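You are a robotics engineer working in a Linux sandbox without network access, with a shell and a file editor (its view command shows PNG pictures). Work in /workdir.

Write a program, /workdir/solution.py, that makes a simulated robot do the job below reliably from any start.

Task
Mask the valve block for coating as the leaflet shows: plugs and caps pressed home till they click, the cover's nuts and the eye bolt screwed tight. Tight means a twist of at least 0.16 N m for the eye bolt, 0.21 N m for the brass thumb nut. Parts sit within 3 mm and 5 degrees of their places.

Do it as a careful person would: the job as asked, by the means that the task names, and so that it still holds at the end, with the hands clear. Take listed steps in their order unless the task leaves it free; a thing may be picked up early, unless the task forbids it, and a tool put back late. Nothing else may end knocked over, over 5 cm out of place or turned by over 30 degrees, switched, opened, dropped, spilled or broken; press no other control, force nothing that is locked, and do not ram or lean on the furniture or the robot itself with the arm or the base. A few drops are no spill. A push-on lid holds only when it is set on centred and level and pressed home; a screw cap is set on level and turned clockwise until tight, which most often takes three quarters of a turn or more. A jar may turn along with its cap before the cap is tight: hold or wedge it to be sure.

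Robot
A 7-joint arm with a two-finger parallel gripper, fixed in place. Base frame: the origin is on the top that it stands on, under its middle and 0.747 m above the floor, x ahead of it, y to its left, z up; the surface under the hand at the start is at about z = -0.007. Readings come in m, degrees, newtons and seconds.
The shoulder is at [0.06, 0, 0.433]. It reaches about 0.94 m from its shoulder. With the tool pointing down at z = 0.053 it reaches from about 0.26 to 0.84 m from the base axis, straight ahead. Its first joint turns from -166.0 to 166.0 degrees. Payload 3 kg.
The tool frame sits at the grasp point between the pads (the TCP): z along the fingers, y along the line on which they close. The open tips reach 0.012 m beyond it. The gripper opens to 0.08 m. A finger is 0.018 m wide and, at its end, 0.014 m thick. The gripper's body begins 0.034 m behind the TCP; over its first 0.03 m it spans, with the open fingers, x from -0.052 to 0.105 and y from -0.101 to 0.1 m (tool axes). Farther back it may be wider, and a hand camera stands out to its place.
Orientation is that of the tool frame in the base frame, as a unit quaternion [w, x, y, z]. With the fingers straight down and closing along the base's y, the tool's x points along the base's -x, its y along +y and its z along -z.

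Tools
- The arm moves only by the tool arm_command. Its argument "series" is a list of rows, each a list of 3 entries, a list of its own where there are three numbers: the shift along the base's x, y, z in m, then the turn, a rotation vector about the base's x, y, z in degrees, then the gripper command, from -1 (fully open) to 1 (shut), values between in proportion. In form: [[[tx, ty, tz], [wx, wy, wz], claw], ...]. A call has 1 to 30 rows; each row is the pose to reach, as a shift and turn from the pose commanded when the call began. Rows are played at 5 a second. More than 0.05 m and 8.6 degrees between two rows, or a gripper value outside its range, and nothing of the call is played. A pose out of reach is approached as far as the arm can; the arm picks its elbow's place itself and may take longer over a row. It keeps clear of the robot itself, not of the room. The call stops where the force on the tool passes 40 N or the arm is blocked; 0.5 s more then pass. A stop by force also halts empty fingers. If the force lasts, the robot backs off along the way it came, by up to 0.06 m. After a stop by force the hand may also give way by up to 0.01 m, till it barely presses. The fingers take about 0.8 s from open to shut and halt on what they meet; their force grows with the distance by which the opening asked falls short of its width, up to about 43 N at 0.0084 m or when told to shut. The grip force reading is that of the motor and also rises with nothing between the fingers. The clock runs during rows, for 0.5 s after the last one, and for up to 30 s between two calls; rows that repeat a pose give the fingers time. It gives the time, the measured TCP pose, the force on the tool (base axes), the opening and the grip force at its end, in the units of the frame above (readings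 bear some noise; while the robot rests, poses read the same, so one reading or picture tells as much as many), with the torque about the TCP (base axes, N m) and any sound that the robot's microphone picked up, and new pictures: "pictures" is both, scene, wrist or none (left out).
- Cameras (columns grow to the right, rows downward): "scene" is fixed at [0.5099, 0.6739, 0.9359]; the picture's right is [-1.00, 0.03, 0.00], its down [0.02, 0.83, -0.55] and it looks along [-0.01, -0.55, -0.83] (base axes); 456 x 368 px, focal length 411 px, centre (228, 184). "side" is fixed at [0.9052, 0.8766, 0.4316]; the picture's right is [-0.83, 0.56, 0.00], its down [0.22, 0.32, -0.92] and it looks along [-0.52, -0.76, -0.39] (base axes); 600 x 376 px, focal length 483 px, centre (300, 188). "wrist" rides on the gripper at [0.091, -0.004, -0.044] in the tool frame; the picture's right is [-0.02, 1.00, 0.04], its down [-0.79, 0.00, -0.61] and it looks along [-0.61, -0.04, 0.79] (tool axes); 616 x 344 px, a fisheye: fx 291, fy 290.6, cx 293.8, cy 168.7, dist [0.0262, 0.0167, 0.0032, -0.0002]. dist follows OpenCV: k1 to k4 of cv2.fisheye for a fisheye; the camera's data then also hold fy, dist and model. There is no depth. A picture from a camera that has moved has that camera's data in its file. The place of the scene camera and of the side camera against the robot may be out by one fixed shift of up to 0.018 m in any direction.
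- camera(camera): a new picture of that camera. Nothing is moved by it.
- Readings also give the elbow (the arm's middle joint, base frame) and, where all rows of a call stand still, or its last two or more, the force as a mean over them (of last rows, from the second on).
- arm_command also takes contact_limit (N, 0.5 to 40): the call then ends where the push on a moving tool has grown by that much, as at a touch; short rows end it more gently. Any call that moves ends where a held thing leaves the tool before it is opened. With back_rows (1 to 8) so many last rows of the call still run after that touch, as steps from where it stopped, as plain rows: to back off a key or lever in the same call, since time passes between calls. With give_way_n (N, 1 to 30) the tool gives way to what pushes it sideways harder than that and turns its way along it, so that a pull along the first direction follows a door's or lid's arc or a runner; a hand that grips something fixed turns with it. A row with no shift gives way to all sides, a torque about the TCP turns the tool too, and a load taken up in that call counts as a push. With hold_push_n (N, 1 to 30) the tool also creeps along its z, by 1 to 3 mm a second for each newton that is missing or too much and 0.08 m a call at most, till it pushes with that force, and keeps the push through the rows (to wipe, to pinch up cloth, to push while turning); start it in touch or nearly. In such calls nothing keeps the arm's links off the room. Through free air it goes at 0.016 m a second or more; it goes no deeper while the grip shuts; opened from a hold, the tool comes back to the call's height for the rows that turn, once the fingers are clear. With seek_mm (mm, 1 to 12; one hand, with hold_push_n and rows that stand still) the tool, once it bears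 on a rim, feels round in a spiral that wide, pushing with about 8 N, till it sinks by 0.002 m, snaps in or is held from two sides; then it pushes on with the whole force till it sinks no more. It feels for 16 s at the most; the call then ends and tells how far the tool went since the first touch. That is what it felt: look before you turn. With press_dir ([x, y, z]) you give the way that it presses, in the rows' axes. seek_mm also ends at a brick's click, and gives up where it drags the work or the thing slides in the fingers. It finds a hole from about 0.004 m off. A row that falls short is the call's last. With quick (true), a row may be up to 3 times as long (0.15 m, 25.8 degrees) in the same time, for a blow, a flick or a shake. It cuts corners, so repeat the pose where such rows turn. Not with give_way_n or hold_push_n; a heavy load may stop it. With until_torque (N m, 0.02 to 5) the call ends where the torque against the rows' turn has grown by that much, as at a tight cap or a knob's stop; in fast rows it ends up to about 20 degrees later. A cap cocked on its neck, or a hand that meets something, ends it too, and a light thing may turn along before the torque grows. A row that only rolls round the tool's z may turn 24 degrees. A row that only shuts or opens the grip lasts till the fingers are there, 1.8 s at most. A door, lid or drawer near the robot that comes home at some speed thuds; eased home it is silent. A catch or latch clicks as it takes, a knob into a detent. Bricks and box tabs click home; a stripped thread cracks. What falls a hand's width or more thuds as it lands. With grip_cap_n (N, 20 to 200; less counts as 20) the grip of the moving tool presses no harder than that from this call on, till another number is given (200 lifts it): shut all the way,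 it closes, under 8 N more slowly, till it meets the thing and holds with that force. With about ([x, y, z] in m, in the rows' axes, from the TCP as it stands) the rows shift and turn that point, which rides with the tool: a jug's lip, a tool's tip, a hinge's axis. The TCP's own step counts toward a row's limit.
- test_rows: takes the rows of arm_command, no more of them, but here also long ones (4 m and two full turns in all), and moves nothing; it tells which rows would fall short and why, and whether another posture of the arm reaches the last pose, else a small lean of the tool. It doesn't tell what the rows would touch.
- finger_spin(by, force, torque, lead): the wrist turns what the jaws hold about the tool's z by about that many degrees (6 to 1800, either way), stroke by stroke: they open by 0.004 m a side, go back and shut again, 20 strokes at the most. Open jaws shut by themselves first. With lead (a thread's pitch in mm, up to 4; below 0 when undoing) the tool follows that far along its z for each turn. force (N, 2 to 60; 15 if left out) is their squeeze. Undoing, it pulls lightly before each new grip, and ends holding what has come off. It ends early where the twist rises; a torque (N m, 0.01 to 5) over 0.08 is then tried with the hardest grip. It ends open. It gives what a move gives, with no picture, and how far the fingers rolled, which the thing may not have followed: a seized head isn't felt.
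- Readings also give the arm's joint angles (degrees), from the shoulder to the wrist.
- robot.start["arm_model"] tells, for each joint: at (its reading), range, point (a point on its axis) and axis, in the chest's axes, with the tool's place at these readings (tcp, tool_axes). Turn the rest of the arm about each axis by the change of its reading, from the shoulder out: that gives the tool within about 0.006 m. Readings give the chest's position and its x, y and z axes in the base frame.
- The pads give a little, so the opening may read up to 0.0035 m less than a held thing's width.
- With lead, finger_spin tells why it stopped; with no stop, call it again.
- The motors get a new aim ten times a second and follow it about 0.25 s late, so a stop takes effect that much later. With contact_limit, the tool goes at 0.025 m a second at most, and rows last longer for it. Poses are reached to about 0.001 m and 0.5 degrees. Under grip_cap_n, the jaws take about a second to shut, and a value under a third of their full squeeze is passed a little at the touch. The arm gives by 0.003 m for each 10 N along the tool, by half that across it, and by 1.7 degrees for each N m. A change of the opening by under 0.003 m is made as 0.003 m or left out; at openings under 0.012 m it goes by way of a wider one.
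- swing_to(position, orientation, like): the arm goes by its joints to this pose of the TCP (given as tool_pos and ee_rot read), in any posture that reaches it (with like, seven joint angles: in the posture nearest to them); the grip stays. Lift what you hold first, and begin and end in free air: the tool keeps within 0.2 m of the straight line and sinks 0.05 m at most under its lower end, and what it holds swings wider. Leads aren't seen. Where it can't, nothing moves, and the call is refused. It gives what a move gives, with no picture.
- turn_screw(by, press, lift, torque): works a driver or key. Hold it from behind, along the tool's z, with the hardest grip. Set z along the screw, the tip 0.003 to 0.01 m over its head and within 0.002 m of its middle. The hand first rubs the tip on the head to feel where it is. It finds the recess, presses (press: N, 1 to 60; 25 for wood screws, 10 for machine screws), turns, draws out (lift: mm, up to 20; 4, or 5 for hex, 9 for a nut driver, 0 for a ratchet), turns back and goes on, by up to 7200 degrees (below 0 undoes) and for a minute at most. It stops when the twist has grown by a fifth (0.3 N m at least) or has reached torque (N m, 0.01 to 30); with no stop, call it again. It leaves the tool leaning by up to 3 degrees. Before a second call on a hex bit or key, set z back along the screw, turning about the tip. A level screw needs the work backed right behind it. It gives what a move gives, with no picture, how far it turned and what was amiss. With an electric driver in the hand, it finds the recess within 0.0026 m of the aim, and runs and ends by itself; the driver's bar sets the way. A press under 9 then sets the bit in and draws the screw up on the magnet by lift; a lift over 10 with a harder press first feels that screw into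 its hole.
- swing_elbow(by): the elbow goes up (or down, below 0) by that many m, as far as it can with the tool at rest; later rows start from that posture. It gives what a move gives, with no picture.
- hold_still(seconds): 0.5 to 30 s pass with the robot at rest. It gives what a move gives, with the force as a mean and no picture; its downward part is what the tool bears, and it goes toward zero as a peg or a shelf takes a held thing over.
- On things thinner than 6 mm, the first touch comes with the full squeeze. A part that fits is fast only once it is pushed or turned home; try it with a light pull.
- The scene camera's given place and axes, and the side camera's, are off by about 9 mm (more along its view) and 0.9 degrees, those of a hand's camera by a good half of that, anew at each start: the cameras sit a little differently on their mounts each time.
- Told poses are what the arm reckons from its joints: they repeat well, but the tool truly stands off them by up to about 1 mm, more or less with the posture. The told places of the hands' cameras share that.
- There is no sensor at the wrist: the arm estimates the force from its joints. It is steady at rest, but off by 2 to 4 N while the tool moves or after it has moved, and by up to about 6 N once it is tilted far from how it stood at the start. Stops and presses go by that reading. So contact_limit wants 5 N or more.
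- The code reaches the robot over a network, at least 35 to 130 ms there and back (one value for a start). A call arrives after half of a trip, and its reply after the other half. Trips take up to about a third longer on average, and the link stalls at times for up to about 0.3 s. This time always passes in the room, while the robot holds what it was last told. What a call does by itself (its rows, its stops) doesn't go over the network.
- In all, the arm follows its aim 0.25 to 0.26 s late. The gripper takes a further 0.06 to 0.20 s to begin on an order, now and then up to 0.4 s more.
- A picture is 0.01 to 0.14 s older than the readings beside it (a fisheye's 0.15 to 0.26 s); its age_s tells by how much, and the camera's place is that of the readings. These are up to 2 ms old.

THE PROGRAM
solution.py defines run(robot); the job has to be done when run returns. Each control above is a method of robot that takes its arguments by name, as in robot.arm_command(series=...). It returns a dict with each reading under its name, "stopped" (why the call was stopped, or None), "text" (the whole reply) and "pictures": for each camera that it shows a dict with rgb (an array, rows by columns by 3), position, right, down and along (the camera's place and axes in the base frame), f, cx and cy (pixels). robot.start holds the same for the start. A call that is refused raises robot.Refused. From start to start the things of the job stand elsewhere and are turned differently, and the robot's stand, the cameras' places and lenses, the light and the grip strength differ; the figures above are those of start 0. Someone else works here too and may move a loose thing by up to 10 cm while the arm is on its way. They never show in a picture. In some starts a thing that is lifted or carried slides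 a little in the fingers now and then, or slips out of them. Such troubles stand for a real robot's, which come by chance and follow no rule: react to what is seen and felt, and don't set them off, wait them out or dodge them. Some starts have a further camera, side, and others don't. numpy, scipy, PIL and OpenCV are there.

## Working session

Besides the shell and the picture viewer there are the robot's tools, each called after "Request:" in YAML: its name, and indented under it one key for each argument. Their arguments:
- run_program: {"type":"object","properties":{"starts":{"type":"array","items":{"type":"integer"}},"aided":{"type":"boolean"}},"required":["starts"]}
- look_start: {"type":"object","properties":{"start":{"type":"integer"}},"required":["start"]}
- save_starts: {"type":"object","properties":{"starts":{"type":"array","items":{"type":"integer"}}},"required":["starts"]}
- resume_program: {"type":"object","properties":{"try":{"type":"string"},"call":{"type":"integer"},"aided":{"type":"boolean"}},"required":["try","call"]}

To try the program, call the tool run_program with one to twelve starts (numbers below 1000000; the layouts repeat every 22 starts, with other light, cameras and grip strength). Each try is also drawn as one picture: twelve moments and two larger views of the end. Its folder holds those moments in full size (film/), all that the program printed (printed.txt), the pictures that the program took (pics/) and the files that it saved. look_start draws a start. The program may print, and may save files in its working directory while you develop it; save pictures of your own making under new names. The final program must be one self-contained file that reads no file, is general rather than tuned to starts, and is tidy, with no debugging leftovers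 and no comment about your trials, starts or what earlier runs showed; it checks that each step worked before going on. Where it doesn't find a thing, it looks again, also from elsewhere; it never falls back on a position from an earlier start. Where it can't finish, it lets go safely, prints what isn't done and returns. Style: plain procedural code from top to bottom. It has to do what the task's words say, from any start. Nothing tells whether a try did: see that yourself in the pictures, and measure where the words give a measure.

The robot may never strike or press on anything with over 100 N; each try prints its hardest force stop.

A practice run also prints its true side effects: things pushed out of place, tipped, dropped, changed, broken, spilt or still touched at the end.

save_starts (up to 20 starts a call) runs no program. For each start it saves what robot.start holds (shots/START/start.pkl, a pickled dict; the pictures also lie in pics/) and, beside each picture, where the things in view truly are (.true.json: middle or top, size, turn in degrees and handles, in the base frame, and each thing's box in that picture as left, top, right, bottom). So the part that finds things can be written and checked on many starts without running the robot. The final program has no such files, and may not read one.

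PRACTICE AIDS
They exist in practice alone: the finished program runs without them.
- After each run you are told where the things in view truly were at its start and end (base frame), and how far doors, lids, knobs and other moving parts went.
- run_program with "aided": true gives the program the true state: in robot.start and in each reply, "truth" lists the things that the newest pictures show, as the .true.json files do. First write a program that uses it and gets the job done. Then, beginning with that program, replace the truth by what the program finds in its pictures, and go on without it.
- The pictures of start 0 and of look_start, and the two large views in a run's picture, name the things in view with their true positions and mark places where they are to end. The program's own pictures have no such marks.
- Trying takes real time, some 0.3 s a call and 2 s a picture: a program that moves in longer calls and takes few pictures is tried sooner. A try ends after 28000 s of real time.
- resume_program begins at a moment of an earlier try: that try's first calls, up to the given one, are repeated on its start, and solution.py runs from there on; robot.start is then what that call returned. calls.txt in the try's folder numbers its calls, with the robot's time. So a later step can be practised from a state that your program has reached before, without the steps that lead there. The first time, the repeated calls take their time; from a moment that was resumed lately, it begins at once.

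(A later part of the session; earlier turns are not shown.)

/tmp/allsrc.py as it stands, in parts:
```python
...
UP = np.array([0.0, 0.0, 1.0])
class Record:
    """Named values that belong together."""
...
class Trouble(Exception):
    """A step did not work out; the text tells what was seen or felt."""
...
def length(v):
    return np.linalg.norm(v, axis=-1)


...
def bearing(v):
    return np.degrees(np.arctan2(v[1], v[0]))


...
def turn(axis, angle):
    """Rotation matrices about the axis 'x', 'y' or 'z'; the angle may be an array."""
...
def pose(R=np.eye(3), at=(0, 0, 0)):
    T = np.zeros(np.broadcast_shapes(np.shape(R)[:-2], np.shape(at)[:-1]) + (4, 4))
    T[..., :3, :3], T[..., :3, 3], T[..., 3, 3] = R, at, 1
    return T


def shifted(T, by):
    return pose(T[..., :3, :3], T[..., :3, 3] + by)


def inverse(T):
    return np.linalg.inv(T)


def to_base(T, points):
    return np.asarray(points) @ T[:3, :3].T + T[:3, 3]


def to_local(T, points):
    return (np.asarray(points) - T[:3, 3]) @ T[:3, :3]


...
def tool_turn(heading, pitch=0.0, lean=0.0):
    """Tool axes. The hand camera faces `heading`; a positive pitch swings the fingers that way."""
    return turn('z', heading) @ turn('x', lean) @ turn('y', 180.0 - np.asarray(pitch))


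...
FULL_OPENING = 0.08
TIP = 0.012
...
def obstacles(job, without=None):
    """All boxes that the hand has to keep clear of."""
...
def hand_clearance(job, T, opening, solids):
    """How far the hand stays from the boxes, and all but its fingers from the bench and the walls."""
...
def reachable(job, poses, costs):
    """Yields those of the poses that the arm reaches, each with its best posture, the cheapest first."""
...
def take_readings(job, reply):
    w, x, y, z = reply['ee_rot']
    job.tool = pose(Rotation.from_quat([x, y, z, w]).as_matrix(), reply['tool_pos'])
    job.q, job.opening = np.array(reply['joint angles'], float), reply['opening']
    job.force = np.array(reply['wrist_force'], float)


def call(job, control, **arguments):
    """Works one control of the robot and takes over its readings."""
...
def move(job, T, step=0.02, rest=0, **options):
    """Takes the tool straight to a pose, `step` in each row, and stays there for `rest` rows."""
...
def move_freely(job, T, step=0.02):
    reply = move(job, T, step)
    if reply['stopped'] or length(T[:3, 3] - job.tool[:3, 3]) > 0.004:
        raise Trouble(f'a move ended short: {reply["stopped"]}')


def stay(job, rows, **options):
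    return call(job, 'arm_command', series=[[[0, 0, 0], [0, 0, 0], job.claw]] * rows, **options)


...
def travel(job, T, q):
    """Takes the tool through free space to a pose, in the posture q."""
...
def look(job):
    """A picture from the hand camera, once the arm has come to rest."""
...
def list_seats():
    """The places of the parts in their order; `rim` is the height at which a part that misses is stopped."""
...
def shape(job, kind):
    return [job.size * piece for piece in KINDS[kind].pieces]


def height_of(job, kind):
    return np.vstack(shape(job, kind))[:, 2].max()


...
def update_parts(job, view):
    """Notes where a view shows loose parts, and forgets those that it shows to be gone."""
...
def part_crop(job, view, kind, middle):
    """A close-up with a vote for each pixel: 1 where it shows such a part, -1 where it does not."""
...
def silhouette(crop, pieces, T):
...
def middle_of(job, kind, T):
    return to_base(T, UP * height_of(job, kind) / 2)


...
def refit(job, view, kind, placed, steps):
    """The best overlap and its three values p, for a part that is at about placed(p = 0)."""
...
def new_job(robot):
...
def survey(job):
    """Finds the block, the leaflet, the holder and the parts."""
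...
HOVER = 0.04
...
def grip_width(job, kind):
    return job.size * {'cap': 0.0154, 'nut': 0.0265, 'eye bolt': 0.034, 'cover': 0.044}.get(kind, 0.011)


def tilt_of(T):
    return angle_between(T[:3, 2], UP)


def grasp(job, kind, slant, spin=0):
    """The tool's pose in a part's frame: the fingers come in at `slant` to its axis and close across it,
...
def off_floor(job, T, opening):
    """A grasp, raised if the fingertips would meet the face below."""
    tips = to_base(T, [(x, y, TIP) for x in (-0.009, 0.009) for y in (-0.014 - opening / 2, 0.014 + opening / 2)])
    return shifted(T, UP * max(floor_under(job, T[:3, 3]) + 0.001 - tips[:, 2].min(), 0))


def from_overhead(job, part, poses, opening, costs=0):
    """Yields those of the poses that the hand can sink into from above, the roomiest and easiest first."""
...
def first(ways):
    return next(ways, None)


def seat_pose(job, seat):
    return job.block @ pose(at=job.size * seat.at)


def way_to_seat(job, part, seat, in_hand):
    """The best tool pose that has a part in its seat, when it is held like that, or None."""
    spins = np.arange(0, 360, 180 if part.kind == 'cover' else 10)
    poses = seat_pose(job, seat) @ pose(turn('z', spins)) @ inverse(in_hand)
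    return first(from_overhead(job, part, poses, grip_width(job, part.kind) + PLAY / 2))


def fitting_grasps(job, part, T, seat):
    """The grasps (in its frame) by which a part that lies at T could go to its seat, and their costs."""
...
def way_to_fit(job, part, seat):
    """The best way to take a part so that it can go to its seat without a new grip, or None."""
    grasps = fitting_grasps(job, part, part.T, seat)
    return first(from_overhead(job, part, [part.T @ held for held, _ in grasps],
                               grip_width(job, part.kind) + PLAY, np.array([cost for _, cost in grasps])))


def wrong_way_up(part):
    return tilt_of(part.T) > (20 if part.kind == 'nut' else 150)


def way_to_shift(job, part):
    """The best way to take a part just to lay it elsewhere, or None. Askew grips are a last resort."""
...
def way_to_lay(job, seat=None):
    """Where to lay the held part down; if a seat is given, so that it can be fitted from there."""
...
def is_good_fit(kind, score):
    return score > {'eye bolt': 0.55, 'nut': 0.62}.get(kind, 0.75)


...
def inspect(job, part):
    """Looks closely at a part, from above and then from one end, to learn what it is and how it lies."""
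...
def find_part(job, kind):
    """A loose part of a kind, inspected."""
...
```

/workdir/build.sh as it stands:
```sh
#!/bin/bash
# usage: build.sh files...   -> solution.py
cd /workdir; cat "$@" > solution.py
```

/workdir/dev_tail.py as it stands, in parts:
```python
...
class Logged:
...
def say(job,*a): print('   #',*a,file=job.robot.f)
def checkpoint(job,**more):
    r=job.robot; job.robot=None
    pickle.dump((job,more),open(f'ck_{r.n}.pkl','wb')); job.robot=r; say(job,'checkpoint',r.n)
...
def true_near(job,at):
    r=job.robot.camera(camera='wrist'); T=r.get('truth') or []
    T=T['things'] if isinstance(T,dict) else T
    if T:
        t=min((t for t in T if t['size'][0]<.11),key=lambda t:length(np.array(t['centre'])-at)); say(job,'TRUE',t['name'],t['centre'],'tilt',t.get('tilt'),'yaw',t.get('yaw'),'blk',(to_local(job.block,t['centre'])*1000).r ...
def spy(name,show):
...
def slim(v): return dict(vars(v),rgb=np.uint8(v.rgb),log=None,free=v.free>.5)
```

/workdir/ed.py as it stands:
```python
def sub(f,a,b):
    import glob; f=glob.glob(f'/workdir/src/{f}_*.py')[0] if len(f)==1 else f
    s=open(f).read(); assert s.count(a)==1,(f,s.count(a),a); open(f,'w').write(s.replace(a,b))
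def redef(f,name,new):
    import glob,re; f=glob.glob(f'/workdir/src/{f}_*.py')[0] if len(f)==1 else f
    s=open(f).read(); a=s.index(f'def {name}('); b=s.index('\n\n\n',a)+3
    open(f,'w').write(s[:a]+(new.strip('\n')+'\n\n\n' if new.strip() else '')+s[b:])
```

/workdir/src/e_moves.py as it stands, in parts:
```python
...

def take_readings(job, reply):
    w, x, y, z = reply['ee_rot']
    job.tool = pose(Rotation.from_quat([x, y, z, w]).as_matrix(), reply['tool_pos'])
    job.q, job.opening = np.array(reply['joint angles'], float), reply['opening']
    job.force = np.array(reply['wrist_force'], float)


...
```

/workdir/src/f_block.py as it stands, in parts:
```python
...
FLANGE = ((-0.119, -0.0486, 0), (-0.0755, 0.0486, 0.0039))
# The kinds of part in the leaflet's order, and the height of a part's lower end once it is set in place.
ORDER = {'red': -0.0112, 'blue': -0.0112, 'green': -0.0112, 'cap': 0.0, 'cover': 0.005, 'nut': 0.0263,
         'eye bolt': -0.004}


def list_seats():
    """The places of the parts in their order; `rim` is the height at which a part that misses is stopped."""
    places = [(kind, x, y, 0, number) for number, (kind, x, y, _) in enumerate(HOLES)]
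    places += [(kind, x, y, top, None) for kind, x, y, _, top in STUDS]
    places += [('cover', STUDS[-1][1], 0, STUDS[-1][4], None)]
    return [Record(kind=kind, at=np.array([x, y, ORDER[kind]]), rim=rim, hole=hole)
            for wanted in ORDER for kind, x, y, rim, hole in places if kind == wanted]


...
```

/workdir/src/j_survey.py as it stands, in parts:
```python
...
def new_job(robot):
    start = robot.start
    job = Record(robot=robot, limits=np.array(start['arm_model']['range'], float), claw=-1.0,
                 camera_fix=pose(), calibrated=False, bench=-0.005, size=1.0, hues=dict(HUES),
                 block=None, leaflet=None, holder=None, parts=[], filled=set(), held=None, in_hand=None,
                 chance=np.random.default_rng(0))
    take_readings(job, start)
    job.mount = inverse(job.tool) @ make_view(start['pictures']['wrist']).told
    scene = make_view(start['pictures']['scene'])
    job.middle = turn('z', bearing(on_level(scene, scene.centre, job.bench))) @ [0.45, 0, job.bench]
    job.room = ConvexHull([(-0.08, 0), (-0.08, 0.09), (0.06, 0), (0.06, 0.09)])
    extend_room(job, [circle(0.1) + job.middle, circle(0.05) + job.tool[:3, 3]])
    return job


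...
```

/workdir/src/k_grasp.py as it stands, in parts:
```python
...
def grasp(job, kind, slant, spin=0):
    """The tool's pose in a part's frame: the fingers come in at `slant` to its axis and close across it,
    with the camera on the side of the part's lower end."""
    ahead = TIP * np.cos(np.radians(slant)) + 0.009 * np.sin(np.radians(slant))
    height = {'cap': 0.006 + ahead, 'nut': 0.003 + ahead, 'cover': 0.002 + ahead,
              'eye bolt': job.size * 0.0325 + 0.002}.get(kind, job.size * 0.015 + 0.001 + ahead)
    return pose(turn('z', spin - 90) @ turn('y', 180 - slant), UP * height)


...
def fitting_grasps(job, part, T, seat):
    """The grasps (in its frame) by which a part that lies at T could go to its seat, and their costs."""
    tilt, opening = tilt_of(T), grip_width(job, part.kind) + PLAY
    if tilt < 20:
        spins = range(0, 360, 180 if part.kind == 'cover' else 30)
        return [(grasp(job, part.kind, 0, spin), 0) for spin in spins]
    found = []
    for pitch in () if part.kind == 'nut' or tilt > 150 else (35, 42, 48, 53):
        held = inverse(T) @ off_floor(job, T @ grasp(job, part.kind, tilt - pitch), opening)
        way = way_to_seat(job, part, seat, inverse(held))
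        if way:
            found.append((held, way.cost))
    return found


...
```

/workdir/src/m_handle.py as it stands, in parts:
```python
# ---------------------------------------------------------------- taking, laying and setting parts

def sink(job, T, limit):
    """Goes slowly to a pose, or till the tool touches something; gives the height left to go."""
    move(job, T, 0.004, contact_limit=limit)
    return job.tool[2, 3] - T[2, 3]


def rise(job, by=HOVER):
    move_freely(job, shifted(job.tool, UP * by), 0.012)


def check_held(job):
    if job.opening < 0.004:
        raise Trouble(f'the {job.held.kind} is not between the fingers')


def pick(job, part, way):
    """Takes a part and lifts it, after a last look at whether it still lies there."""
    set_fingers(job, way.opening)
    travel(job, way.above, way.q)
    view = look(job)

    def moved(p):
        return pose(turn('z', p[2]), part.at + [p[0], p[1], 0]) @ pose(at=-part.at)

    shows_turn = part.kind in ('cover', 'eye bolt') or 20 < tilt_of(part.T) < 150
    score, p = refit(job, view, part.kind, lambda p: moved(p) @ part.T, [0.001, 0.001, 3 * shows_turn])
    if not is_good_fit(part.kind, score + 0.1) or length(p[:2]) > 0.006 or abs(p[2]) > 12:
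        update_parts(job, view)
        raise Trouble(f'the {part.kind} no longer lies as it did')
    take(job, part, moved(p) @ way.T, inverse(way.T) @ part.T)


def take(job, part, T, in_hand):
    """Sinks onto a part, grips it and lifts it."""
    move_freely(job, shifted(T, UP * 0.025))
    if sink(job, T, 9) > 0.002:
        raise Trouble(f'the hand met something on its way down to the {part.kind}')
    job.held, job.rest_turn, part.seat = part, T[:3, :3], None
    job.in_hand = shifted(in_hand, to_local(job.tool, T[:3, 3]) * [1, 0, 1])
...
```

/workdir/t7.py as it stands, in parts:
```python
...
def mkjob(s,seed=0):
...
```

View /workdir/v/a.png

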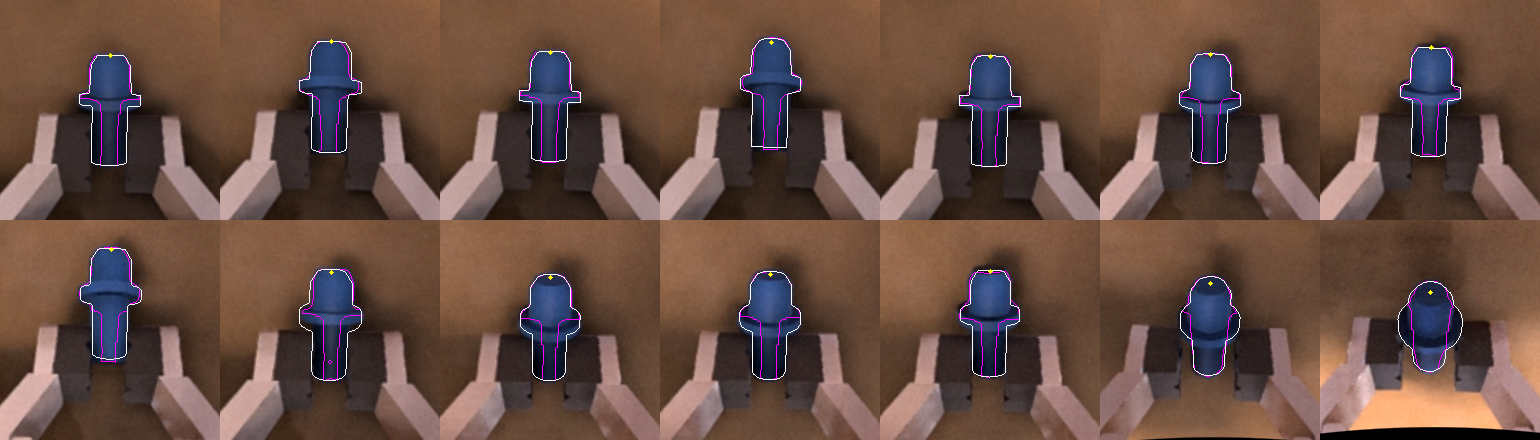

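```bash
cd /workdir && cat > t10.py <<'EOF'
from t7 import *
for s in range(22):
    j=mkjob(s); j.parts=[]; out=[]
    seats=list_seats()
    for seat in seats: j.parts.append(Record(kind=seat.kind,T=seat_pose(j,seat),seat=seat,at=None))
    for p in j.parts[12:]:
        at=to_base(j.block,j.size*np.r_[p.seat.at[:2],.022 if p.kind=='nut' else .026])+UP*TIP
        S=obstacles(j,p); H=np.arange(0,360,10)
        c=np.array([hand_clearance(j,pose(tool_turn(h),at),grip_width(j,p.kind)+.008,S) for h in H])
        w=first(reachable(j,pose(tool_turn(H),at),0*H))
        out.append(''.join('.' if x>.003 else '#' for x in c)+f' r{length(at[:2]):.2f}'+(' ' if w else '!'))
    print(f'{s:2}',*out)
EOF
python3 t10.py
```

```text
 0 .................................... r0.67  .................................... r0.62  .................................... r0.60 
 1 .................................... r0.41  ..........####..............####.... r0.35  .................................... r0.43 
 2 .................................... r0.41  .................................... r0.39  .................................... r0.46 
 3 .................................... r0.39  .................................... r0.32  .................................... r0.37 
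 4 .................................... r0.41  ..........#####.............#####... r0.34  .................................... r0.38 
 5 .................................... r0.39  .................................... r0.34  .................................... r0.41 
 6 .................................... r0.46  .................................... r0.41  .................................... r0.48 
 7 .................................... r0.53  .................................... r0.46  .................................... r0.53 
 8 .................................... r0.44  .................................... r0.39  .................................... r0.46 
 9 .................................... r0.40  .................................... r0.35  .................................... r0.42 
10 .................................... r0.64  .................................... r0.60  .................................... r0.57 
11 .................................... r0.45  .................................... r0.40  .................................... r0.47 
12 .................................... r0.62  .................................... r0.66  .................................... r0.58 
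13 .................................... r0.56  .................................... r0.59  .................................... r0.51 
14 .................................... r0.49  .................................... r0.44  .................................... r0.52 
15 .................................... r0.38  .................................... r0.37  .................................... r0.44 
16 #################################### r0.27  ..################..################ r0.26  .................................... r0.33 
17 .................................... r0.43  .................................... r0.39  .................................... r0.48 
18 .................................... r0.38  .................................... r0.38  .................................... r0.45 
19 .................................... r0.39  .................................... r0.33  .................................... r0.41 
20 .................................... r0.60  .................................... r0.65  .................................... r0.57 
21 .................................... r0.42  .................................... r0.40  .................................... r0.47 
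```

```bash
cd /workdir && grep -l "23" m*.py; cat m4.py m5.py | cut -c1-260 | head -60; grep -v swing runs/019_start0/log.txt | cut -c1-220 | tail -12; grep -h "joints allow" -r runs/01*/printed.txt | head -2
```

```text
def inspect(job,part):
    a=look_at(job,part.at,.15); f=fit_resting(job,[a],part.kind,part.at)
    f=[x for x in f if abs(angle_between(x[1][:3,2],UP)-KINDS[part.kind].tilts[0])<2]; part.T=f[0][1]; part.at=middle_of(job,part.kind,part.T); say(job,'fit',f[0][0],part.at); return a
def plan(job,part,seat):
    w=grip_width(job,part.kind); S=obstacles(job,part); out=[]
    tilt=angle_between(part.T[:3,2],UP)
    for slant in tilt-np.array([52,48,44,40,35]):
        T=off_floor(job,part,part.T@grasp(job,part.kind,slant),w+.016)
        a=cheapest(job,[T],0,w+.016,S)
        if not a: say(job,'no pick',slant); continue
        G=inverse(part.T)@T; P=seat@pose(turn('z',np.arange(0,360,10.)))@G
        b=cheapest(job,P,0,w+.008,S)
        if not b: say(job,'no place',slant); continue
        out.append((a[2]+b[2],slant,T,a[1],b[0]*10,b[1]))
    say(job,[(round(o[0],1),round(o[1]),o[4]) for o in out])
    return min(out,key=lambda o:o[0]) if out else None
def pick(job,part,slant,T,q):
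    w=grip_width(job,part.kind)
    set_fingers(job,w+.016); hover(job,T,q); v=look(job)
    f=[x for x in fit_resting(job,[v],part.kind,part.at) if angle_between(x[1][:3,2],part.T[:3,2])<8]
    say(job,'refit',f[0][0],(f[0][1]-part.T)[:3,3]*1000); part.T=f[0][1]
    T=off_floor(job,part,part.T@grasp(job,part.kind,slant),w+.016)
    move(job,shifted(T,UP*.008)); move(job,T,.004)
    job.in_hand=inverse(job.tool)@part.T; job.in_hand[1,3]=0
    set_fingers(job,0); job.held=part; move(job,shifted(T,UP*.05),.01)
    return look(job)
def run(robot):
    job,_=restore(robot,'013_start0/ck_40.pkl'); job.bench-=.001
    seat=job.block@pose(at=job.size*np.array([.0463,0,-.012]))
    for part in [p for p in job.parts if p.kind=='red']:
        inspect(job,part); pl=plan(job,part,seat)
        if pl: break
    _,slant,T,q,spin,q2=pl
    v=pick(job,part,slant,T,q); true_near(job,job.tool[:3,3]); say(job,'expect',middle_of(job,'red',job.tool@job.in_hand))
    P=seat@pose(turn('z',spin))@inverse(job.in_hand)
    hover(job,P,q2); look(job); move(job,shifted(P,UP*.016)); look(job); true_near(job,job.tool[:3,3]); checkpoint(job,P=P)
    for k in range(12):
        call(job,'arm_command',series=[[[0,0,-.002],[0,0,0],1]]*2); say(job,(1000*(job.tool-P)[:3,3]).round(1),job.force)
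    true_near(job,job.tool[:3,3]); set_fingers(job,.02); move(job,shifted(P,UP*.05)); look(job);true_near(job,P[:3,3])
def inspect(job,part):
    a=look_at(job,part.at,.15); f=fit_resting(job,[a],part.kind,part.at)
    f=[x for x in f if abs(angle_between(x[1][:3,2],UP)-KINDS[part.kind].tilts[0])<2]; part.T=f[0][1]; part.at=middle_of(job,part.kind,part.T); say(job,'fit',f[0][0],part.at); return a
def rel(job,P): say(job,'rel',(1000*(job.tool-P)[:3,3]).round(1),job.force)
def run(robot):
    job,_=restore(robot,'013_start0/ck_40.pkl'); job.bench-=.001
    part=[p for p in job.parts if p.kind=='cover'][0]
    v=inspect(job,part)
    for r in (.003,.0035,.004,.0045,.005):
        H=[measure_hole(v,to_base(part.T,job.size*np.array([0,y,.013])),r*job.size,.003) for y in (-.035,.035)]
        say(job,r,[h is not None and (1000*to_local(part.T,h)).round(2) for h in H])
    w=grip_width(job,'cover')
    G=[grasp(job,'cover',0,s) for s in (0,180)]
    i,q,_=cheapest(job,[part.T@g for g in G],0,w+.016,obstacles(job,part)); T=part.T@G[i]
    set_fingers(job,w+.016); hover(job,T,q); v=look(job)
    for r in (.003,.0035,.004,.0045,.005):
        H=[measure_hole(v,to_base(part.T,job.size*np.array([0,y,.013])),r*job.size,.003) for y in (-.035,.035)]
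        say(job,r,[h is not None and (1000*to_local(part.T,h)).round(2) for h in H])
    move(job,shifted(T,UP*.008)); move(job,T,.004); job.in_hand=inverse(job.tool)@part.T
    set_fingers(job,0); job.held=part; move(job,shifted(T,UP*.05),.01)
    seat=job.block@pose(at=job.size*np.array([-.0975,0,.0039]))
165 319.4 arm_c {'rows': (2, [0, 0, 0], 0.0, 1.0)} [0.6281, 0.2124, 0.0653] F [-0.6, 1.0, -0.5] M 0.16 o 0.0261 43.1
166 323.0 arm_c {'rows': (15, [0.0, -0.0, -0.0], 15.0, 1.0)} [0.628, 0.2125, 0.0653] F [-2.2, 0.4, 0.3] M 0.2 o 0.0261 43.3
167 324.1 arm_c {'rows': (2, [0, 0, 0], 0.0, 0.1)} [0.628, 0.2124, 0.0652] F [-2.1, -0.2, 0.3] M 0.18 o 0.0362 0.0
   # TW 15 1 [0.16, 0.2, 0.18] 0.02 0.0261 0.0261 [-2.2, 0.4, 0.3]
   # TRUE brass thumb nut [0.629, 0.213, 0.058] tilt 0 yaw -158.0 blk [-97.1  34.9  26.3]
169 325.1 arm_c {'rows': (2, [0, 0, 0], 0.0, 0.1)} [0.628, 0.2124, 0.0652] F [-2.2, -0.2, 0.2] M 0.19 o 0.0362 0.1
170 326.2 arm_c {'rows': (3, [0.0, -0.0, -0.0], 60.0, 0.1)} [0.6278, 0.2125, 0.0664] F [-2.4, 1.2, -0.6] M 0.04 o 0.0362 0.0
171 327.4 arm_c {'rows': (2, [0, 0, 0], 0.0, 1.0)} [0.6281, 0.212, 0.0664] F [-1.3, 0.6, -0.8] M 0.08 o 0.026 43.5
172 328.5 arm_c {'rows': (3, [0.0, -0.0, -0.0], 60.0, 1.0)} [0.6275, 0.2123, 0.0664] F [-0.3, 3.7, -1.4] M 0.24 o 0.026 43.3
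173 329.6 arm_c {'rows': (2, [0, 0, 0], 0.0, 0.1)} [0.6279, 0.2118, 0.0654] F [-0.2, 1.2, -1.0] M -0.01 o 0.0358 0.1
   # TW 60 20 [0.08, 0.24, -0.01] 0.25 0.026 0.026 [-0.3, 3.7, -1.4]
   # TRUE brass thumb nut [0.629, 0.213, 0.058] tilt 0 yaw 142.0 blk [-97.1  34.9  26.3]
```

```bash
cd /workdir && cat m8.py | cut -c1-260; echo; cat m9.py | cut -c1-260 | head -20; grep -h "TW\|TRUE" runs/019_start0/log.txt | cut -c1-160 | tail -16; ls runs/019_start0; cat runs/019_start0/printed.txt | head
```

```text
def rel(job,P): say(job,'rel',(1000*(job.tool-P)[:3,3]).round(1),job.force,'q',job.q.round())
def roll(job,by,step=24,sink=0,rest=0,**o):
    n=int(np.ceil(abs(by)/step)); z=job.tool[:3,2]
    sh=np.minimum(np.arange(1,n+rest+1)/n,1)
    return call(job,'arm_command',series=[[(z*sink*s).tolist(),(z*by*s).tolist(),job.claw] for s in sh],**o)
def run(robot):
    job,m=restore(robot,'016_start0/ck_101.pkl'); P=m['P']; t0=time.time(); rel(job,P); true_near(job,job.tool[:3,3])
    for by,step in ((3,3),(5,3),(5,3),(5,3),(5,3),(10,3),(10,3),(20,4),(60,20),(90,20)):
        set_fingers(job,.036); roll(job,-by); a=set_fingers(job,0); b=roll(job,by,step); c=set_fingers(job,.036)
        say(job,'TW',by,step,[r['wrist_torque'][2] for r in (a,b,c)],round(b['wrist_torque'][2]-c['wrist_torque'][2],2),a['opening'],b['opening'],b['wrist_force']); true_near(job,job.tool[:3,3])

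def run(robot):
    job,_=restore(robot,'022_start0/ck_131.pkl')
    a=job.q.copy(); b=np.array([27.6443,42.8927,7.5597,116.9195,-59.2576,68.9046,-198.])
    for s in (1,.97,.94,.9,.85,.8,.7,.6,.5):
        try: swing(job,a+s*(b-a)); break
        except Trouble: say(job,s)
    for s in (1,.97,.94,.9,.85,.8,.7,.6):
        try: swing(job,a+s*(b-a)); break
        except Trouble: say(job,s)
    look(job); true_near(job,job.tool[:3,3]); say(job,'expect',middle_of(job,'cap',job.tool@job.in_hand))
    for o in (.008,.011,.014):
        set_fingers(job,o); look(job); true_near(job,job.tool[:3,3])
   # TW 20 4 [0.1, 0.09, 0.09] 0.0 0.0261 0.0261 [-2.1, 1.7, 0.9]
   # TRUE brass thumb nut [0.629, 0.213, 0.058] tilt 0 yaw -37.0 blk [-97.1  34.9  26.3]
   # TW 20 4 [0.18, 0.03, 0.01] 0.02 0.0262 0.0262 [-2.3, 0.3, -2.0]
   # TRUE brass thumb nut [0.629, 0.213, 0.058] tilt 0 yaw -57.0 blk [-97.1  34.9  26.3]
   # TW 20 4 [0.07, 0.03, 0.06] -0.03 0.0256 0.0256 [-2.4, 0.8, -0.5]
   # TRUE brass thumb nut [0.629, 0.213, 0.058] tilt 0 yaw -77.0 blk [-97.1  34.9  26.3]
   # TW 20 4 [-0.1, 0.07, 0.05] 0.02 0.0261 0.0261 [-1.9, 0.8, 0.7]
   # TRUE brass thumb nut [0.629, 0.213, 0.058] tilt 0 yaw -97.0 blk [-97.1  34.9  26.3]
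   # TW 40 10 [0.09, 0.02, 0.02] 0.0 0.0256 0.0256 [-1.5, 0.5, -2.1]
   # TRUE brass thumb nut [0.629, 0.213, 0.058] tilt 0 yaw -137.0 blk [-97.1  34.9  26.3]
   # TW 5 1 [0.03, 0.04, 0.02] 0.02 0.026 0.026 [-2.0, 0.8, -1.9]
   # TRUE brass thumb nut [0.629, 0.213, 0.058] tilt 0 yaw -142.0 blk [-97.1  34.9  26.3]
   # TW 15 1 [0.16, 0.2, 0.18] 0.02 0.0261 0.0261 [-2.2, 0.4, 0.3]
   # TRUE brass thumb nut [0.629, 0.213, 0.058] tilt 0 yaw -158.0 blk [-97.1  34.9  26.3]
   # TW 60 20 [0.08, 0.24, -0.01] 0.25 0.026 0.026 [-0.3, 3.7, -1.4]
   # TRUE brass thumb nut [0.629, 0.213, 0.058] tilt 0 yaw 142.0 blk [-97.1  34.9  26.3]
calls.txt
film
film.png
log.txt
pics
printed.txt
solution.py
```

```bash
cd /workdir && for r in 017 018 020; do echo $r; grep -h "TW\|TRUE\|finge" runs/${r}_start0/log.txt | cut -c1-260 | sed 's/brass thumb nut//' | tail -14; done
```

```text
017
116 312.5 finge {'by': 120, 'force': 20, 'torque': 0.3, 'lead': 1.25} [0.6285, 0.2124, 0.0651] F [-1.1, -1.0, -1.8] M -0.03 o 0.0409 0.1 fingers rolled: 120.0 strokes: 2
   # TRUE  [0.629, 0.213, 0.058] tilt 0 yaw 125.0 blk [-97.1  34.9  26.3]
118 330.1 finge {'by': 120, 'force': 20, 'torque': 0.45, 'lead': 1.25} [0.6283, 0.2137, 0.0641] F [-0.2, 1.3, -1.2] M 0.07 o 0.0409 0.2 fingers rolled: 120.0 strokes: 2
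   # TRUE  [0.629, 0.213, 0.058] tilt 0 yaw 123.0 blk [-97.1  34.9  26.3]
120 346.5 finge {'by': 120, 'force': 20, 'torque': 0.6, 'lead': 1.25} [0.6282, 0.2128, 0.0646] F [-1.2, 0.3, -0.5] M 0.08 o 0.0409 0.1 fingers rolled: 120.0 strokes: 2
   # TRUE  [0.629, 0.213, 0.058] tilt 0 yaw 123.0 blk [-97.1  34.9  26.3]
122 362.9 finge {'by': 120, 'force': 20, 'torque': 0.9, 'lead': 1.25} [0.6288, 0.2116, 0.0641] F [-0.9, 0.8, -0.9] M 0.03 o 0.0411 0.1 fingers rolled: 120.0 strokes: 2
   # TRUE  [0.629, 0.213, 0.058] tilt 0 yaw 122.0 blk [-97.1  34.9  26.3]
018
   # TRUE  [0.629, 0.213, 0.065] tilt 0 yaw -90.0 blk [-97.1  34.9  33.3]
   # TRUE  [0.629, 0.213, 0.065] tilt 0 yaw 171.0 blk [-97.1  34.9  33.3]
   # TRUE  [0.629, 0.213, 0.065] tilt 0 yaw 165.0 blk [-97.1  34.9  33.3]
   # TRUE  [0.629, 0.213, 0.065] tilt 0 yaw 158.0 blk [-97.1  34.9  33.3]
   # TRUE  [0.629, 0.213, 0.065] tilt 0 yaw 153.0 blk [-97.1  34.9  33.3]
   # TRUE  [0.629, 0.213, 0.065] tilt 0 yaw 147.0 blk [-97.1  34.9  33.3]
   # TRUE  [0.629, 0.213, 0.065] tilt 0 yaw 132.0 blk [-97.1  34.9  33.3]
   # TRUE  [0.628, 0.213, 0.065] tilt 0 yaw 116.0 blk [-96.6  34.1  33.3]
   # TRUE  [0.628, 0.213, 0.065] tilt 0 yaw 101.0 blk [-96.6  34.1  33.3]
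   # TRUE  [0.628, 0.213, 0.065] tilt 0 yaw 87.0 blk [-96.6  34.1  33.3]
   # TRUE  [0.628, 0.213, 0.065] tilt 0 yaw 72.0 blk [-96.6  34.1  33.3]
020
   # TW 5 3 [0.01, 0.24, 0.07] 0.17 0.026 0.0256 [-1.5, -0.8, -0.9]
   # TRUE  [0.629, 0.213, 0.058] tilt 0 yaw 134.0 blk [-97.1  34.9  26.3]
   # TW 5 3 [0.02, 0.31, 0.14] 0.17 0.026 0.0256 [-2.1, -0.1, -2.1]
   # TRUE  [0.629, 0.213, 0.058] tilt 0 yaw 133.0 blk [-97.1  34.9  26.3]
   # TW 10 3 [0.11, 0.11, -0.01] 0.12 0.0262 0.0256 [-1.8, -0.7, -2.0]
   # TRUE  [0.629, 0.213, 0.058] tilt 0 yaw 133.0 blk [-97.1  34.9  26.3]
   # TW 10 3 [0.12, 0.26, 0.15] 0.11 0.0262 0.0256 [-3.3, -0.3, 0.6]
   # TRUE  [0.629, 0.213, 0.058] tilt 0 yaw 133.0 blk [-97.1  34.9  26.3]
   # TW 20 4 [0.02, 0.27, 0.09] 0.18 0.0261 0.0262 [-1.2, -0.8, -0.2]
   # TRUE  [0.629, 0.213, 0.058] tilt 0 yaw 121.0 blk [-97.1  34.9  26.3]
   # TW 60 20 [0.17, 0.11, 0.02] 0.09 0.0262 0.0261 [-2.2, 1.4, -2.0]
   # TRUE  [0.628, 0.213, 0.057] tilt 0 yaw 97.0 blk [-96.6  34.1  25.3]
   # TW 90 20 [0.04, 0.25, 0.08] 0.17 0.026 0.0261 [-0.2, 1.6, -0.4]
   # TRUE  [0.628, 0.213, 0.057] tilt 0 yaw 95.0 blk [-96.6  34.1  25.3]
```

```bash
cd /workdir && cat > /tmp/e.py <<'EOF'
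from ed import *
sub('f',"""# The kinds of part in the leaflet's order, and the height of a part's lower end once it is set in place.
ORDER = {'red': -0.0112, 'blue': -0.0112, 'green': -0.0112, 'cap': 0.0, 'cover': 0.005, 'nut': 0.0263,
         'eye bolt': -0.004}
""","""# The kinds of part in the leaflet's order, each with the height of its lower end when set in and when home.
ORDER = {'red': (-0.009, -0.0112), 'blue': (-0.009, -0.0112), 'green': (-0.009, -0.0112), 'cap': (0.003, 0),
         'cover': (0.005, 0.005), 'nut': (0.026, 0.018), 'eye bolt': (-0.0035, -0.012)}
TIGHT = {'nut': 0.21, 'eye bolt': 0.16}
""")
sub('f',"np.array([x, y, ORDER[kind]])","np.array([x, y, ORDER[kind][0]])")
sub('k',"job.size * 0.015 + 0.001 + ahead","job.size * 0.015 + 0.0015 + ahead")
sub('k',"""        held = inverse(T) @ off_floor(job, T @ grasp(job, part.kind, tilt - pitch), opening)
""","""        held = grasp(job, part.kind, tilt - pitch)
        held[1, 3] = (off_floor(job, T @ held, opening) - T @ held)[2, 3] / T[2, 1]
""")
sub('e',"""    take_readings(job, reply)
    return reply
""","""    take_readings(job, reply)
    job.clicked = job.clicked or any(word in str(reply.get('heard')) for word in ('snap', 'click'))
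    return reply
""")
redef('e','set_fingers','''
def set_fingers(job, opening, force=200):
    job.claw = float(np.clip(1 - 2 * opening / FULL_OPENING, -1, 1))
    return stay(job, 2, grip_cap_n=force)
''')
sub('j',"chance=np.random.default_rng(0))","clicked=False, chance=np.random.default_rng(0))")
open('src/m_handle.py','w').write('''# ---------------------------------------------------------------- taking, laying and setting parts

def sink(job, T, limit, step=0.004):
    """Goes slowly to a pose, or till the tool touches something; gives the height left to go."""
    move(job, T, step, contact_limit=limit)
    return job.tool[2, 3] - T[2, 3]


def rise(job, by=HOVER):
    reply = move(job, shifted(job.tool, UP * by), 0.012)
    if reply['stopped']:
        raise Trouble(f'the hand could not rise: {reply["stopped"]}')


def check_held(job):
    if job.opening < 0.004:
        raise Trouble(f'the {job.held.kind} is not between the fingers')


def pick(job, part, way):
    """Takes a part and lifts it, after a last look at whether it still lies there."""
    set_fingers(job, way.opening)
    travel(job, way.above, way.q)
    view = look(job)

    def moved(p):
        return pose(turn('z', p[2]), part.at + [p[0], p[1], 0]) @ pose(at=-part.at)

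    if part.seat:
        check_standing(job, view, part)
        return take(job, part, way.T, inverse(way.T) @ part.T)
    shows_turn = part.kind in ('cover', 'eye bolt') or 20 < tilt_of(part.T) < 150
    score, p = refit(job, view, part.kind, lambda p: moved(p) @ part.T, [0.001, 0.001, 3 * shows_turn])
    if not is_good_fit(part.kind, score + 0.1) or length(p[:2]) > 0.006 or abs(p[2]) > 12:
        update_parts(job, view)
        raise Trouble(f'the {part.kind} no longer lies as it did')
    return take(job, part, moved(p) @ way.T, inverse(way.T) @ part.T)


def take(job, part, T, in_hand):
    """Sinks onto a part, grips it gently and lifts it."""
    move_freely(job, shifted(T, UP * 0.025))
    if sink(job, T, 9) > 0.002:
        raise Trouble(f'the hand met something on its way down to the {part.kind}')
    job.held, job.rest_turn, part.seat = part, T[:3, :3], None
    job.in_hand = shifted(in_hand, to_local(job.tool, T[:3, 3]) * [1, 0, 1])
    set_fingers(job, grip_width(job, 'cap') - 0.002 if part.kind == 'cap' else 0, 20)
    rise(job)
    check_held(job)


def let_go(job, seat=None):
    """Opens the fingers, notes where the part is left, and lifts the hand clear."""
    part, T = job.held, job.tool @ job.in_hand
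    if seat:
        T[:3, 3] = seat_pose(job, seat)[:3, 3]
    set_fingers(job, job.opening + 0.009)
    job.held, part.seat, part.T, part.at = None, seat, T, middle_of(job, part.kind, T)
    rise(job)


def lay_down(job, seat=None):
    way = way_to_lay(job, seat)
    travel(job, way.above, way.q)
    check_held(job)
    sink(job, way.T, 7)
    let_go(job)


def shift_part(job, part, seat):
    """Lays a part where, and so that, it can be taken for its seat."""
    way = way_to_shift(job, part)
    if way is None:
        raise Trouble(f'the hand cannot get at the {part.kind}')
    pick(job, part, way)
    if wrong_way_up(part) and way.T[2, 0] > 0.6:
        job.rest_turn = tool_turn(0, 30)
    lay_down(job, seat)


def take_for(job, part, seat):
    """Gets a part into the hand with a grip that suits its seat."""
    for _ in range(4):
        way = way_to_fit(job, part, seat)
        if way:
            return pick(job, part, way)
        shift_part(job, part, seat)
        inspect(job, part)
    raise Trouble(f'the {part.kind} will not lie so that it can be fitted')


def sight_load(job):
    look(job)


def set_in(job, seat):
    """Carries the held part to its seat, lowers it in, feeling around where it bears on the rim, and lets go."""
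    way = way_to_seat(job, job.held, seat, job.in_hand)
    if way is None:
        raise Trouble(f'the {seat.kind} cannot be brought to its place in this grip')
    travel(job, way.above, way.q)
    check_held(job)
    sight_load(job)
    depth = job.size * (seat.rim - seat.at[2])
    sideways = turn('z', bearing(way.T[:, 0]))
    job.clicked = False
    for offset in ((0, 0, 0), (1, 0, 0), (-1, 0, 0), (0, 1, 0), (0, -1, 0), (2, 0, 0), (-2, 0, 0)):
        goal = shifted(way.T, sideways @ offset * 0.0015)
        move(job, shifted(job.tool, UP * max(goal[2, 3] + depth + 0.003 - job.tool[2, 3], 0)), 0.006)
        move_freely(job, shifted(goal, UP * (depth + 0.003)))
        if sink(job, goal, 6, 0.002) < 0.6 * min(depth, 0.007):
            return let_go(job, seat)
    raise Trouble(f'the {seat.kind} does not go into its place')


''')
open('src/n_fasten.py','w').write('''# ---------------------------------------------------------------- pressing and screwing home

THREAD_PITCH = 0.00125


def check_standing(job, view, part):
    """Makes sure that a view shows the part's colour where its head should be."""
    crop = part_crop(job, view, part.kind, part.at)
    head = silhouette(crop, shape(job, part.kind)[-1:], part.T) > 0
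    share = np.mean(crop.votes[head] > 0)
    if share < 0.6:
        raise Trouble(f'the {part.kind} does not stand in its place')
    return share


def home_pose(job, part):
    return shifted(part.T, UP * (job.block[2, 3] + job.size * ORDER[part.kind][1] - part.T[2, 3]))


def press_home(job, part):
    """Presses on a plug or cap with the shut fingers, harder each time, till it clicks."""
    top = to_base(home_pose(job, part), UP * height_of(job, part.kind))
    heading, pitch = (v.ravel() for v in np.meshgrid(np.arange(0, 360, 15.0), [0, -15, 15, -30]))
    R = tool_turn(heading, pitch)
    tips = np.c_[0.009 * np.sign(pitch), 0 * pitch, 0 * pitch + TIP]
    way = first(from_overhead(job, part, pose(R, top - np.einsum('nij,nj->ni', R, tips)), 0, np.abs(pitch) / 5))
    if way is None:
        raise Trouble(f'the hand cannot get over the {part.kind}')
    travel(job, way.above, way.q)
    set_fingers(job, 0)
    check_standing(job, look(job), part)
    for force in (16, 25, 33):
        if job.clicked:
            break
        move_freely(job, shifted(way.T, UP * 0.008), 0.012)
        depths = np.r_[np.arange(1, 11) * 0.002, 0.016, 0.012, 0.008]
        call(job, 'arm_command', series=[[[0, 0, -depth], [0, 0, 0], job.claw] for depth in depths.tolist()],
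             contact_limit=force, back_rows=3)
    move_freely(job, way.above, 0.012)
    if not job.clicked:
        raise Trouble(f'the {part.kind} does not click home')


def roll(job, angle, shift=(0, 0, 0), step=23, **options):
    """Rolls the upright tool clockwise by an angle."""
    count = int(abs(angle) / step) + 1
    rows = [[(share * np.array(shift)).tolist(), [0, 0, float(-share * angle)], job.claw]
            for share in np.arange(1, count + 1) / count]
    return call(job, 'arm_command', series=rows, **options)


def room_to_roll(job, part, way, sense):
    """How far the open hand can roll from a grip, clockwise (1) or back (-1)."""
    solids, most = obstacles(job, part), abs(job.limits[6, max(sense, 0)] - way.q[6]) - 10
    for angle in np.arange(5, most + 5, 5):
        if hand_clearance(job, way.T @ pose(turn('z', sense * angle)), way.opening, solids) < 0.004:
            return angle - 5
    return max(most, 0)


def screw_home(job, part):
    """Screws a nut or the eye bolt down, stroke by stroke, till it is tight."""
    is_nut, home = part.kind == 'nut', home_pose(job, part)
    spins = range(0, 360, 20) if is_nut else (90, 270)
    grips = [shifted(home @ grasp(job, part.kind, 0, spin), UP * (0.002 if is_nut else 0.015)) for spin in spins]
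    way = first(from_overhead(job, part, grips, grip_width(job, part.kind) + 0.009))
    if way is None:
        raise Trouble(f'the hand cannot get over the {part.kind}')
    angle = room_to_roll(job, part, way, 1)
    stroke = angle + room_to_roll(job, part, way, -1) if is_nut else 180
    travel(job, way.above, way.q)
    set_fingers(job, way.opening)
    view = look(job)
    if is_nut:
        check_standing(job, view, part)
    sink(job, way.T, 8)
    turned = 0
    while turned < 12 * 360:
        set_fingers(job, 0, 200 if is_nut else 20)
        options = {} if is_nut else dict(until_torque=0.35)
        a = roll(job, angle, -UP * THREAD_PITCH * angle / 360, **options)
        b = set_fingers(job, way.opening)
        twist = a['wrist_torque'][2] - b['wrist_torque'][2]
        turned += angle
        say(job, 'twist', round(twist, 2), turned)
        true_near(job, part.at)
        if twist > 0.08 or a['stopped']:
            break
        roll(job, -stroke, way.T[:3, 3] - job.tool[:3, 3])
        angle = stroke
    checkpoint(job, part=part, way=way)
    rise(job)


''')
open('src/o_main.py','w').write('''# ---------------------------------------------------------------- the job

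def difficulty(job, part, seat):
    return min([cost for _, cost in fitting_grasps(job, part, part.T, seat)], default=np.inf)


def bring_part(job, kind, seats):
    """Sets a loose part into the open seat that is hardest to get at, if need be by way of the easiest."""
    part = find_part(job, kind)
    costs = [difficulty(job, part, seat) for seat in seats]
    stages = [seats[np.argmax(costs)]]
    if min(costs) < max(costs) == np.inf:
        stages.insert(0, seats[np.argmin(costs)])
    for seat in stages:
        take_for(job, part, seat)
        set_in(job, seat)
    return part


def recover(job):
    """Gets the hand clear and empty after a step that went wrong."""
    rise(job, max(job.block[2, 3] + 0.07 - job.tool[2, 3], 0.002))
    if job.held and job.opening < 0.004:
        job.parts.remove(job.held)
        job.held = None
    if job.held:
        lay_down(job)


def fit_next(job, seats):
    """Fits one more part, of the kind that is next in the order."""
    kind = seats[0].kind
    for attempt in range(6):
        try:
            if attempt:
                recover(job)
            part = bring_part(job, kind, [seat for seat in seats if seat.kind == kind])
            if kind in TIGHT:
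                screw_home(job, part)
            elif kind != 'cover':
                press_home(job, part)
        except Trouble as trouble:
            last = trouble
        else:
            part.T = home_pose(job, part)
            job.filled.add(part.seat.hole)
            return seats.remove(part.seat)
    raise last


''')
EOF
python3 /tmp/e.py 2>&1 || (cp /tmp/e.py e_.py && python3 e_.py)
cat > m1.py <<'EOF'
spy('check_standing',lambda j,r,*a:(round(r,2),))
def sight_load(job):
    v=look(job); t=true_near(job,job.tool[:3,3]); e=middle_of(job,job.held.kind,job.tool@job.in_hand)
    if t: say(job,'load err',((t['centre']-e)@job.tool[:3,:3]*1000).round(1))
    pickle.dump((slim(v),job.held.kind,job.tool,job.in_hand,job.opening,t),open(f'load_{job.robot.n}.pkl','wb'))
def run(robot):
    job=new_job(Logged(robot)); seats=list_seats()
    try:
        survey(job)
        while seats:
            checkpoint(job,seats=seats); say(job,'=====',seats[0].kind)
            fit_next(job,seats); true_near(job,job.tool[:3,3])
    except Trouble as e: print('FAILED',e)
    rise(job,.1)
EOF
./build.sh src/*.py dev_tail.py m1.py; python3 -c "import solution"
```

```text
(no output)
```

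Request:
run_program:
  starts: [0,7]
  aided: true

```text
start 0: the program ran to its end; ended at 2752 s after 2264 calls; force stops 0; side effects: none; picture: runs/027_start0/film.png
truly, at the start (base frame, m): flange cover middle [0.372, 0.278, -0.001], turned -148.0 degrees; red masking plug middle [0.263, 0.058, 0.006], turned -105.0 degrees; red masking plug middle [0.301, 0.184, 0.006], turned -90.0 degrees; blue masking plug middle [0.396, -0.001, 0.002], turned -71.0 degrees; blue masking plug middle [0.535, -0.034, 0.002], turned 147.0 degrees; blue masking plug middle [0.257, -0.032, 0.002], turned 137.0 degrees; green masking plug middle [0.401, -0.2, 0.001], turned -160.0 degrees; green masking plug middle [0.237, -0.189, 0.0], turned -33.0 degrees; yellow stud cap middle [0.352, -0.276, 0.001], turned -134.0 degrees; yellow stud cap middle [0.814, 0.333, 0.001], turned 55.0 degrees; yellow stud cap middle [0.497, 0.243, 0.001], turned 54.0 degrees; yellow stud cap middle [0.478, 0.362, 0.001], turned 35.0 degrees; brass thumb nut middle [0.381, 0.076, 0.002], turned 30.0 degrees; brass thumb nut middle [0.197, -0.25, 0.002], turned 51.0 degrees; eye bolt middle [0.473, -0.091, 0.001], turned 8.0 degrees; valve block middle [0.551, 0.147, 0.027], turned -120.0 degrees
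truly, at the end (base frame, m): flange cover middle [0.372, 0.278, -0.001], turned -148.0 degrees; red masking plug middle [0.495, 0.05, 0.037], turned -7.0 degrees; red masking plug middle [0.528, 0.106, 0.037], turned -49.0 degrees; blue masking plug middle [0.478, 0.097, 0.037], turned 112.0 degrees; blue masking plug middle [0.544, 0.135, 0.037], turned -21.0 degrees; blue masking plug middle [0.561, 0.087, 0.037], turned -92.0 degrees; green masking plug middle [0.494, 0.126, 0.037], turned -112.0 degrees; green masking plug middle [0.511, 0.078, 0.037], turned -99.0 degrees; yellow stud cap middle [0.556, 0.121, 0.039], turned 122.0 degrees; yellow stud cap middle [0.46, 0.07, 0.044], turned -33.0 degrees; yellow stud cap middle [0.579, 0.115, 0.046], turned 5.0 degrees; yellow stud cap middle [0.509, 0.155, 0.044], turned 112.0 degrees; brass thumb nut middle [0.381, 0.076, 0.002], turned 30.0 degrees; brass thumb nut middle [0.197, -0.25, 0.002], turned 51.0 degrees; eye bolt middle [0.473, -0.091, 0.001], turned 8.0 degrees
FAILED no loose cap is to be found

start 7: the program ran to its end; ended at 1109 s after 766 calls; force stops 0; side effects: none; picture: runs/027_start7/film.png
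truly, at the start (base frame, m): flange cover middle [0.14, 0.353, 0.003], turned -157.0 degrees; red masking plug middle [0.696, 0.142, 0.009], turned -110.0 degrees; red masking plug middle [0.809, 0.262, 0.009], turned -145.0 degrees; blue masking plug middle [0.555, 0.342, 0.006], turned 120.0 degrees; blue masking plug middle [0.756, 0.315, 0.006], turned -108.0 degrees; blue masking plug middle [0.579, 0.22, 0.006], turned -76.0 degrees; green masking plug middle [0.749, 0.373, 0.004], turned 82.0 degrees; green masking plug middle [0.468, 0.242, 0.004], turned -17.0 degrees; yellow stud cap middle [0.311, 0.231, 0.005], turned -89.0 degrees; yellow stud cap middle [0.358, 0.098, 0.005], turned -91.0 degrees; yellow stud cap middle [0.655, 0.437, 0.005], turned 45.0 degrees; yellow stud cap middle [0.383, 0.248, 0.005], turned -59.0 degrees; brass thumb nut middle [0.433, 0.176, 0.006], turned 82.0 degrees; brass thumb nut middle [0.189, 0.179, 0.006], turned -71.0 degrees; eye bolt middle [0.618, 0.156, 0.005], turned -178.0 degrees; valve block middle [0.378, 0.382, 0.03], turned -14.0 degrees
truly, at the end (base frame, m): flange cover middle [0.14, 0.353, 0.003], turned -157.0 degrees; red masking plug middle [0.483, 0.356, 0.04], turned 68.0 degrees; red masking plug middle [0.421, 0.371, 0.04], turned 58.0 degrees; blue masking plug middle [0.391, 0.379, 0.04], turned 119.0 degrees; blue masking plug middle [0.43, 0.408, 0.04], turned 14.0 degrees; blue masking plug middle [0.443, 0.327, 0.04], turned -45.0 degrees; green masking plug middle [0.452, 0.364, 0.04], turned -26.0 degrees; green masking plug middle [0.413, 0.335, 0.04], turned -13.0 degrees; yellow stud cap middle [0.381, 0.341, 0.047], turned -163.0 degrees; yellow stud cap middle [0.493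, 0.394, 0.047], turned -17.0 degrees; yellow stud cap middle [0.4, 0.417, 0.047], turned -9.0 degrees; yellow stud cap middle [0.455, 0.284, 0.004], turned 154.0 degrees; brass thumb nut middle [0.433, 0.176, 0.006], turned 82.0 degrees; brass thumb nut middle [0.189, 0.179, 0.006], turned -71.0 degrees; eye bolt middle [0.618, 0.156, 0.005], turned -178.0 degrees; valve block middle [0.378, 0.382, 0.03], turned -14.0 degrees
FAILED the cap no longer lies as it did
```

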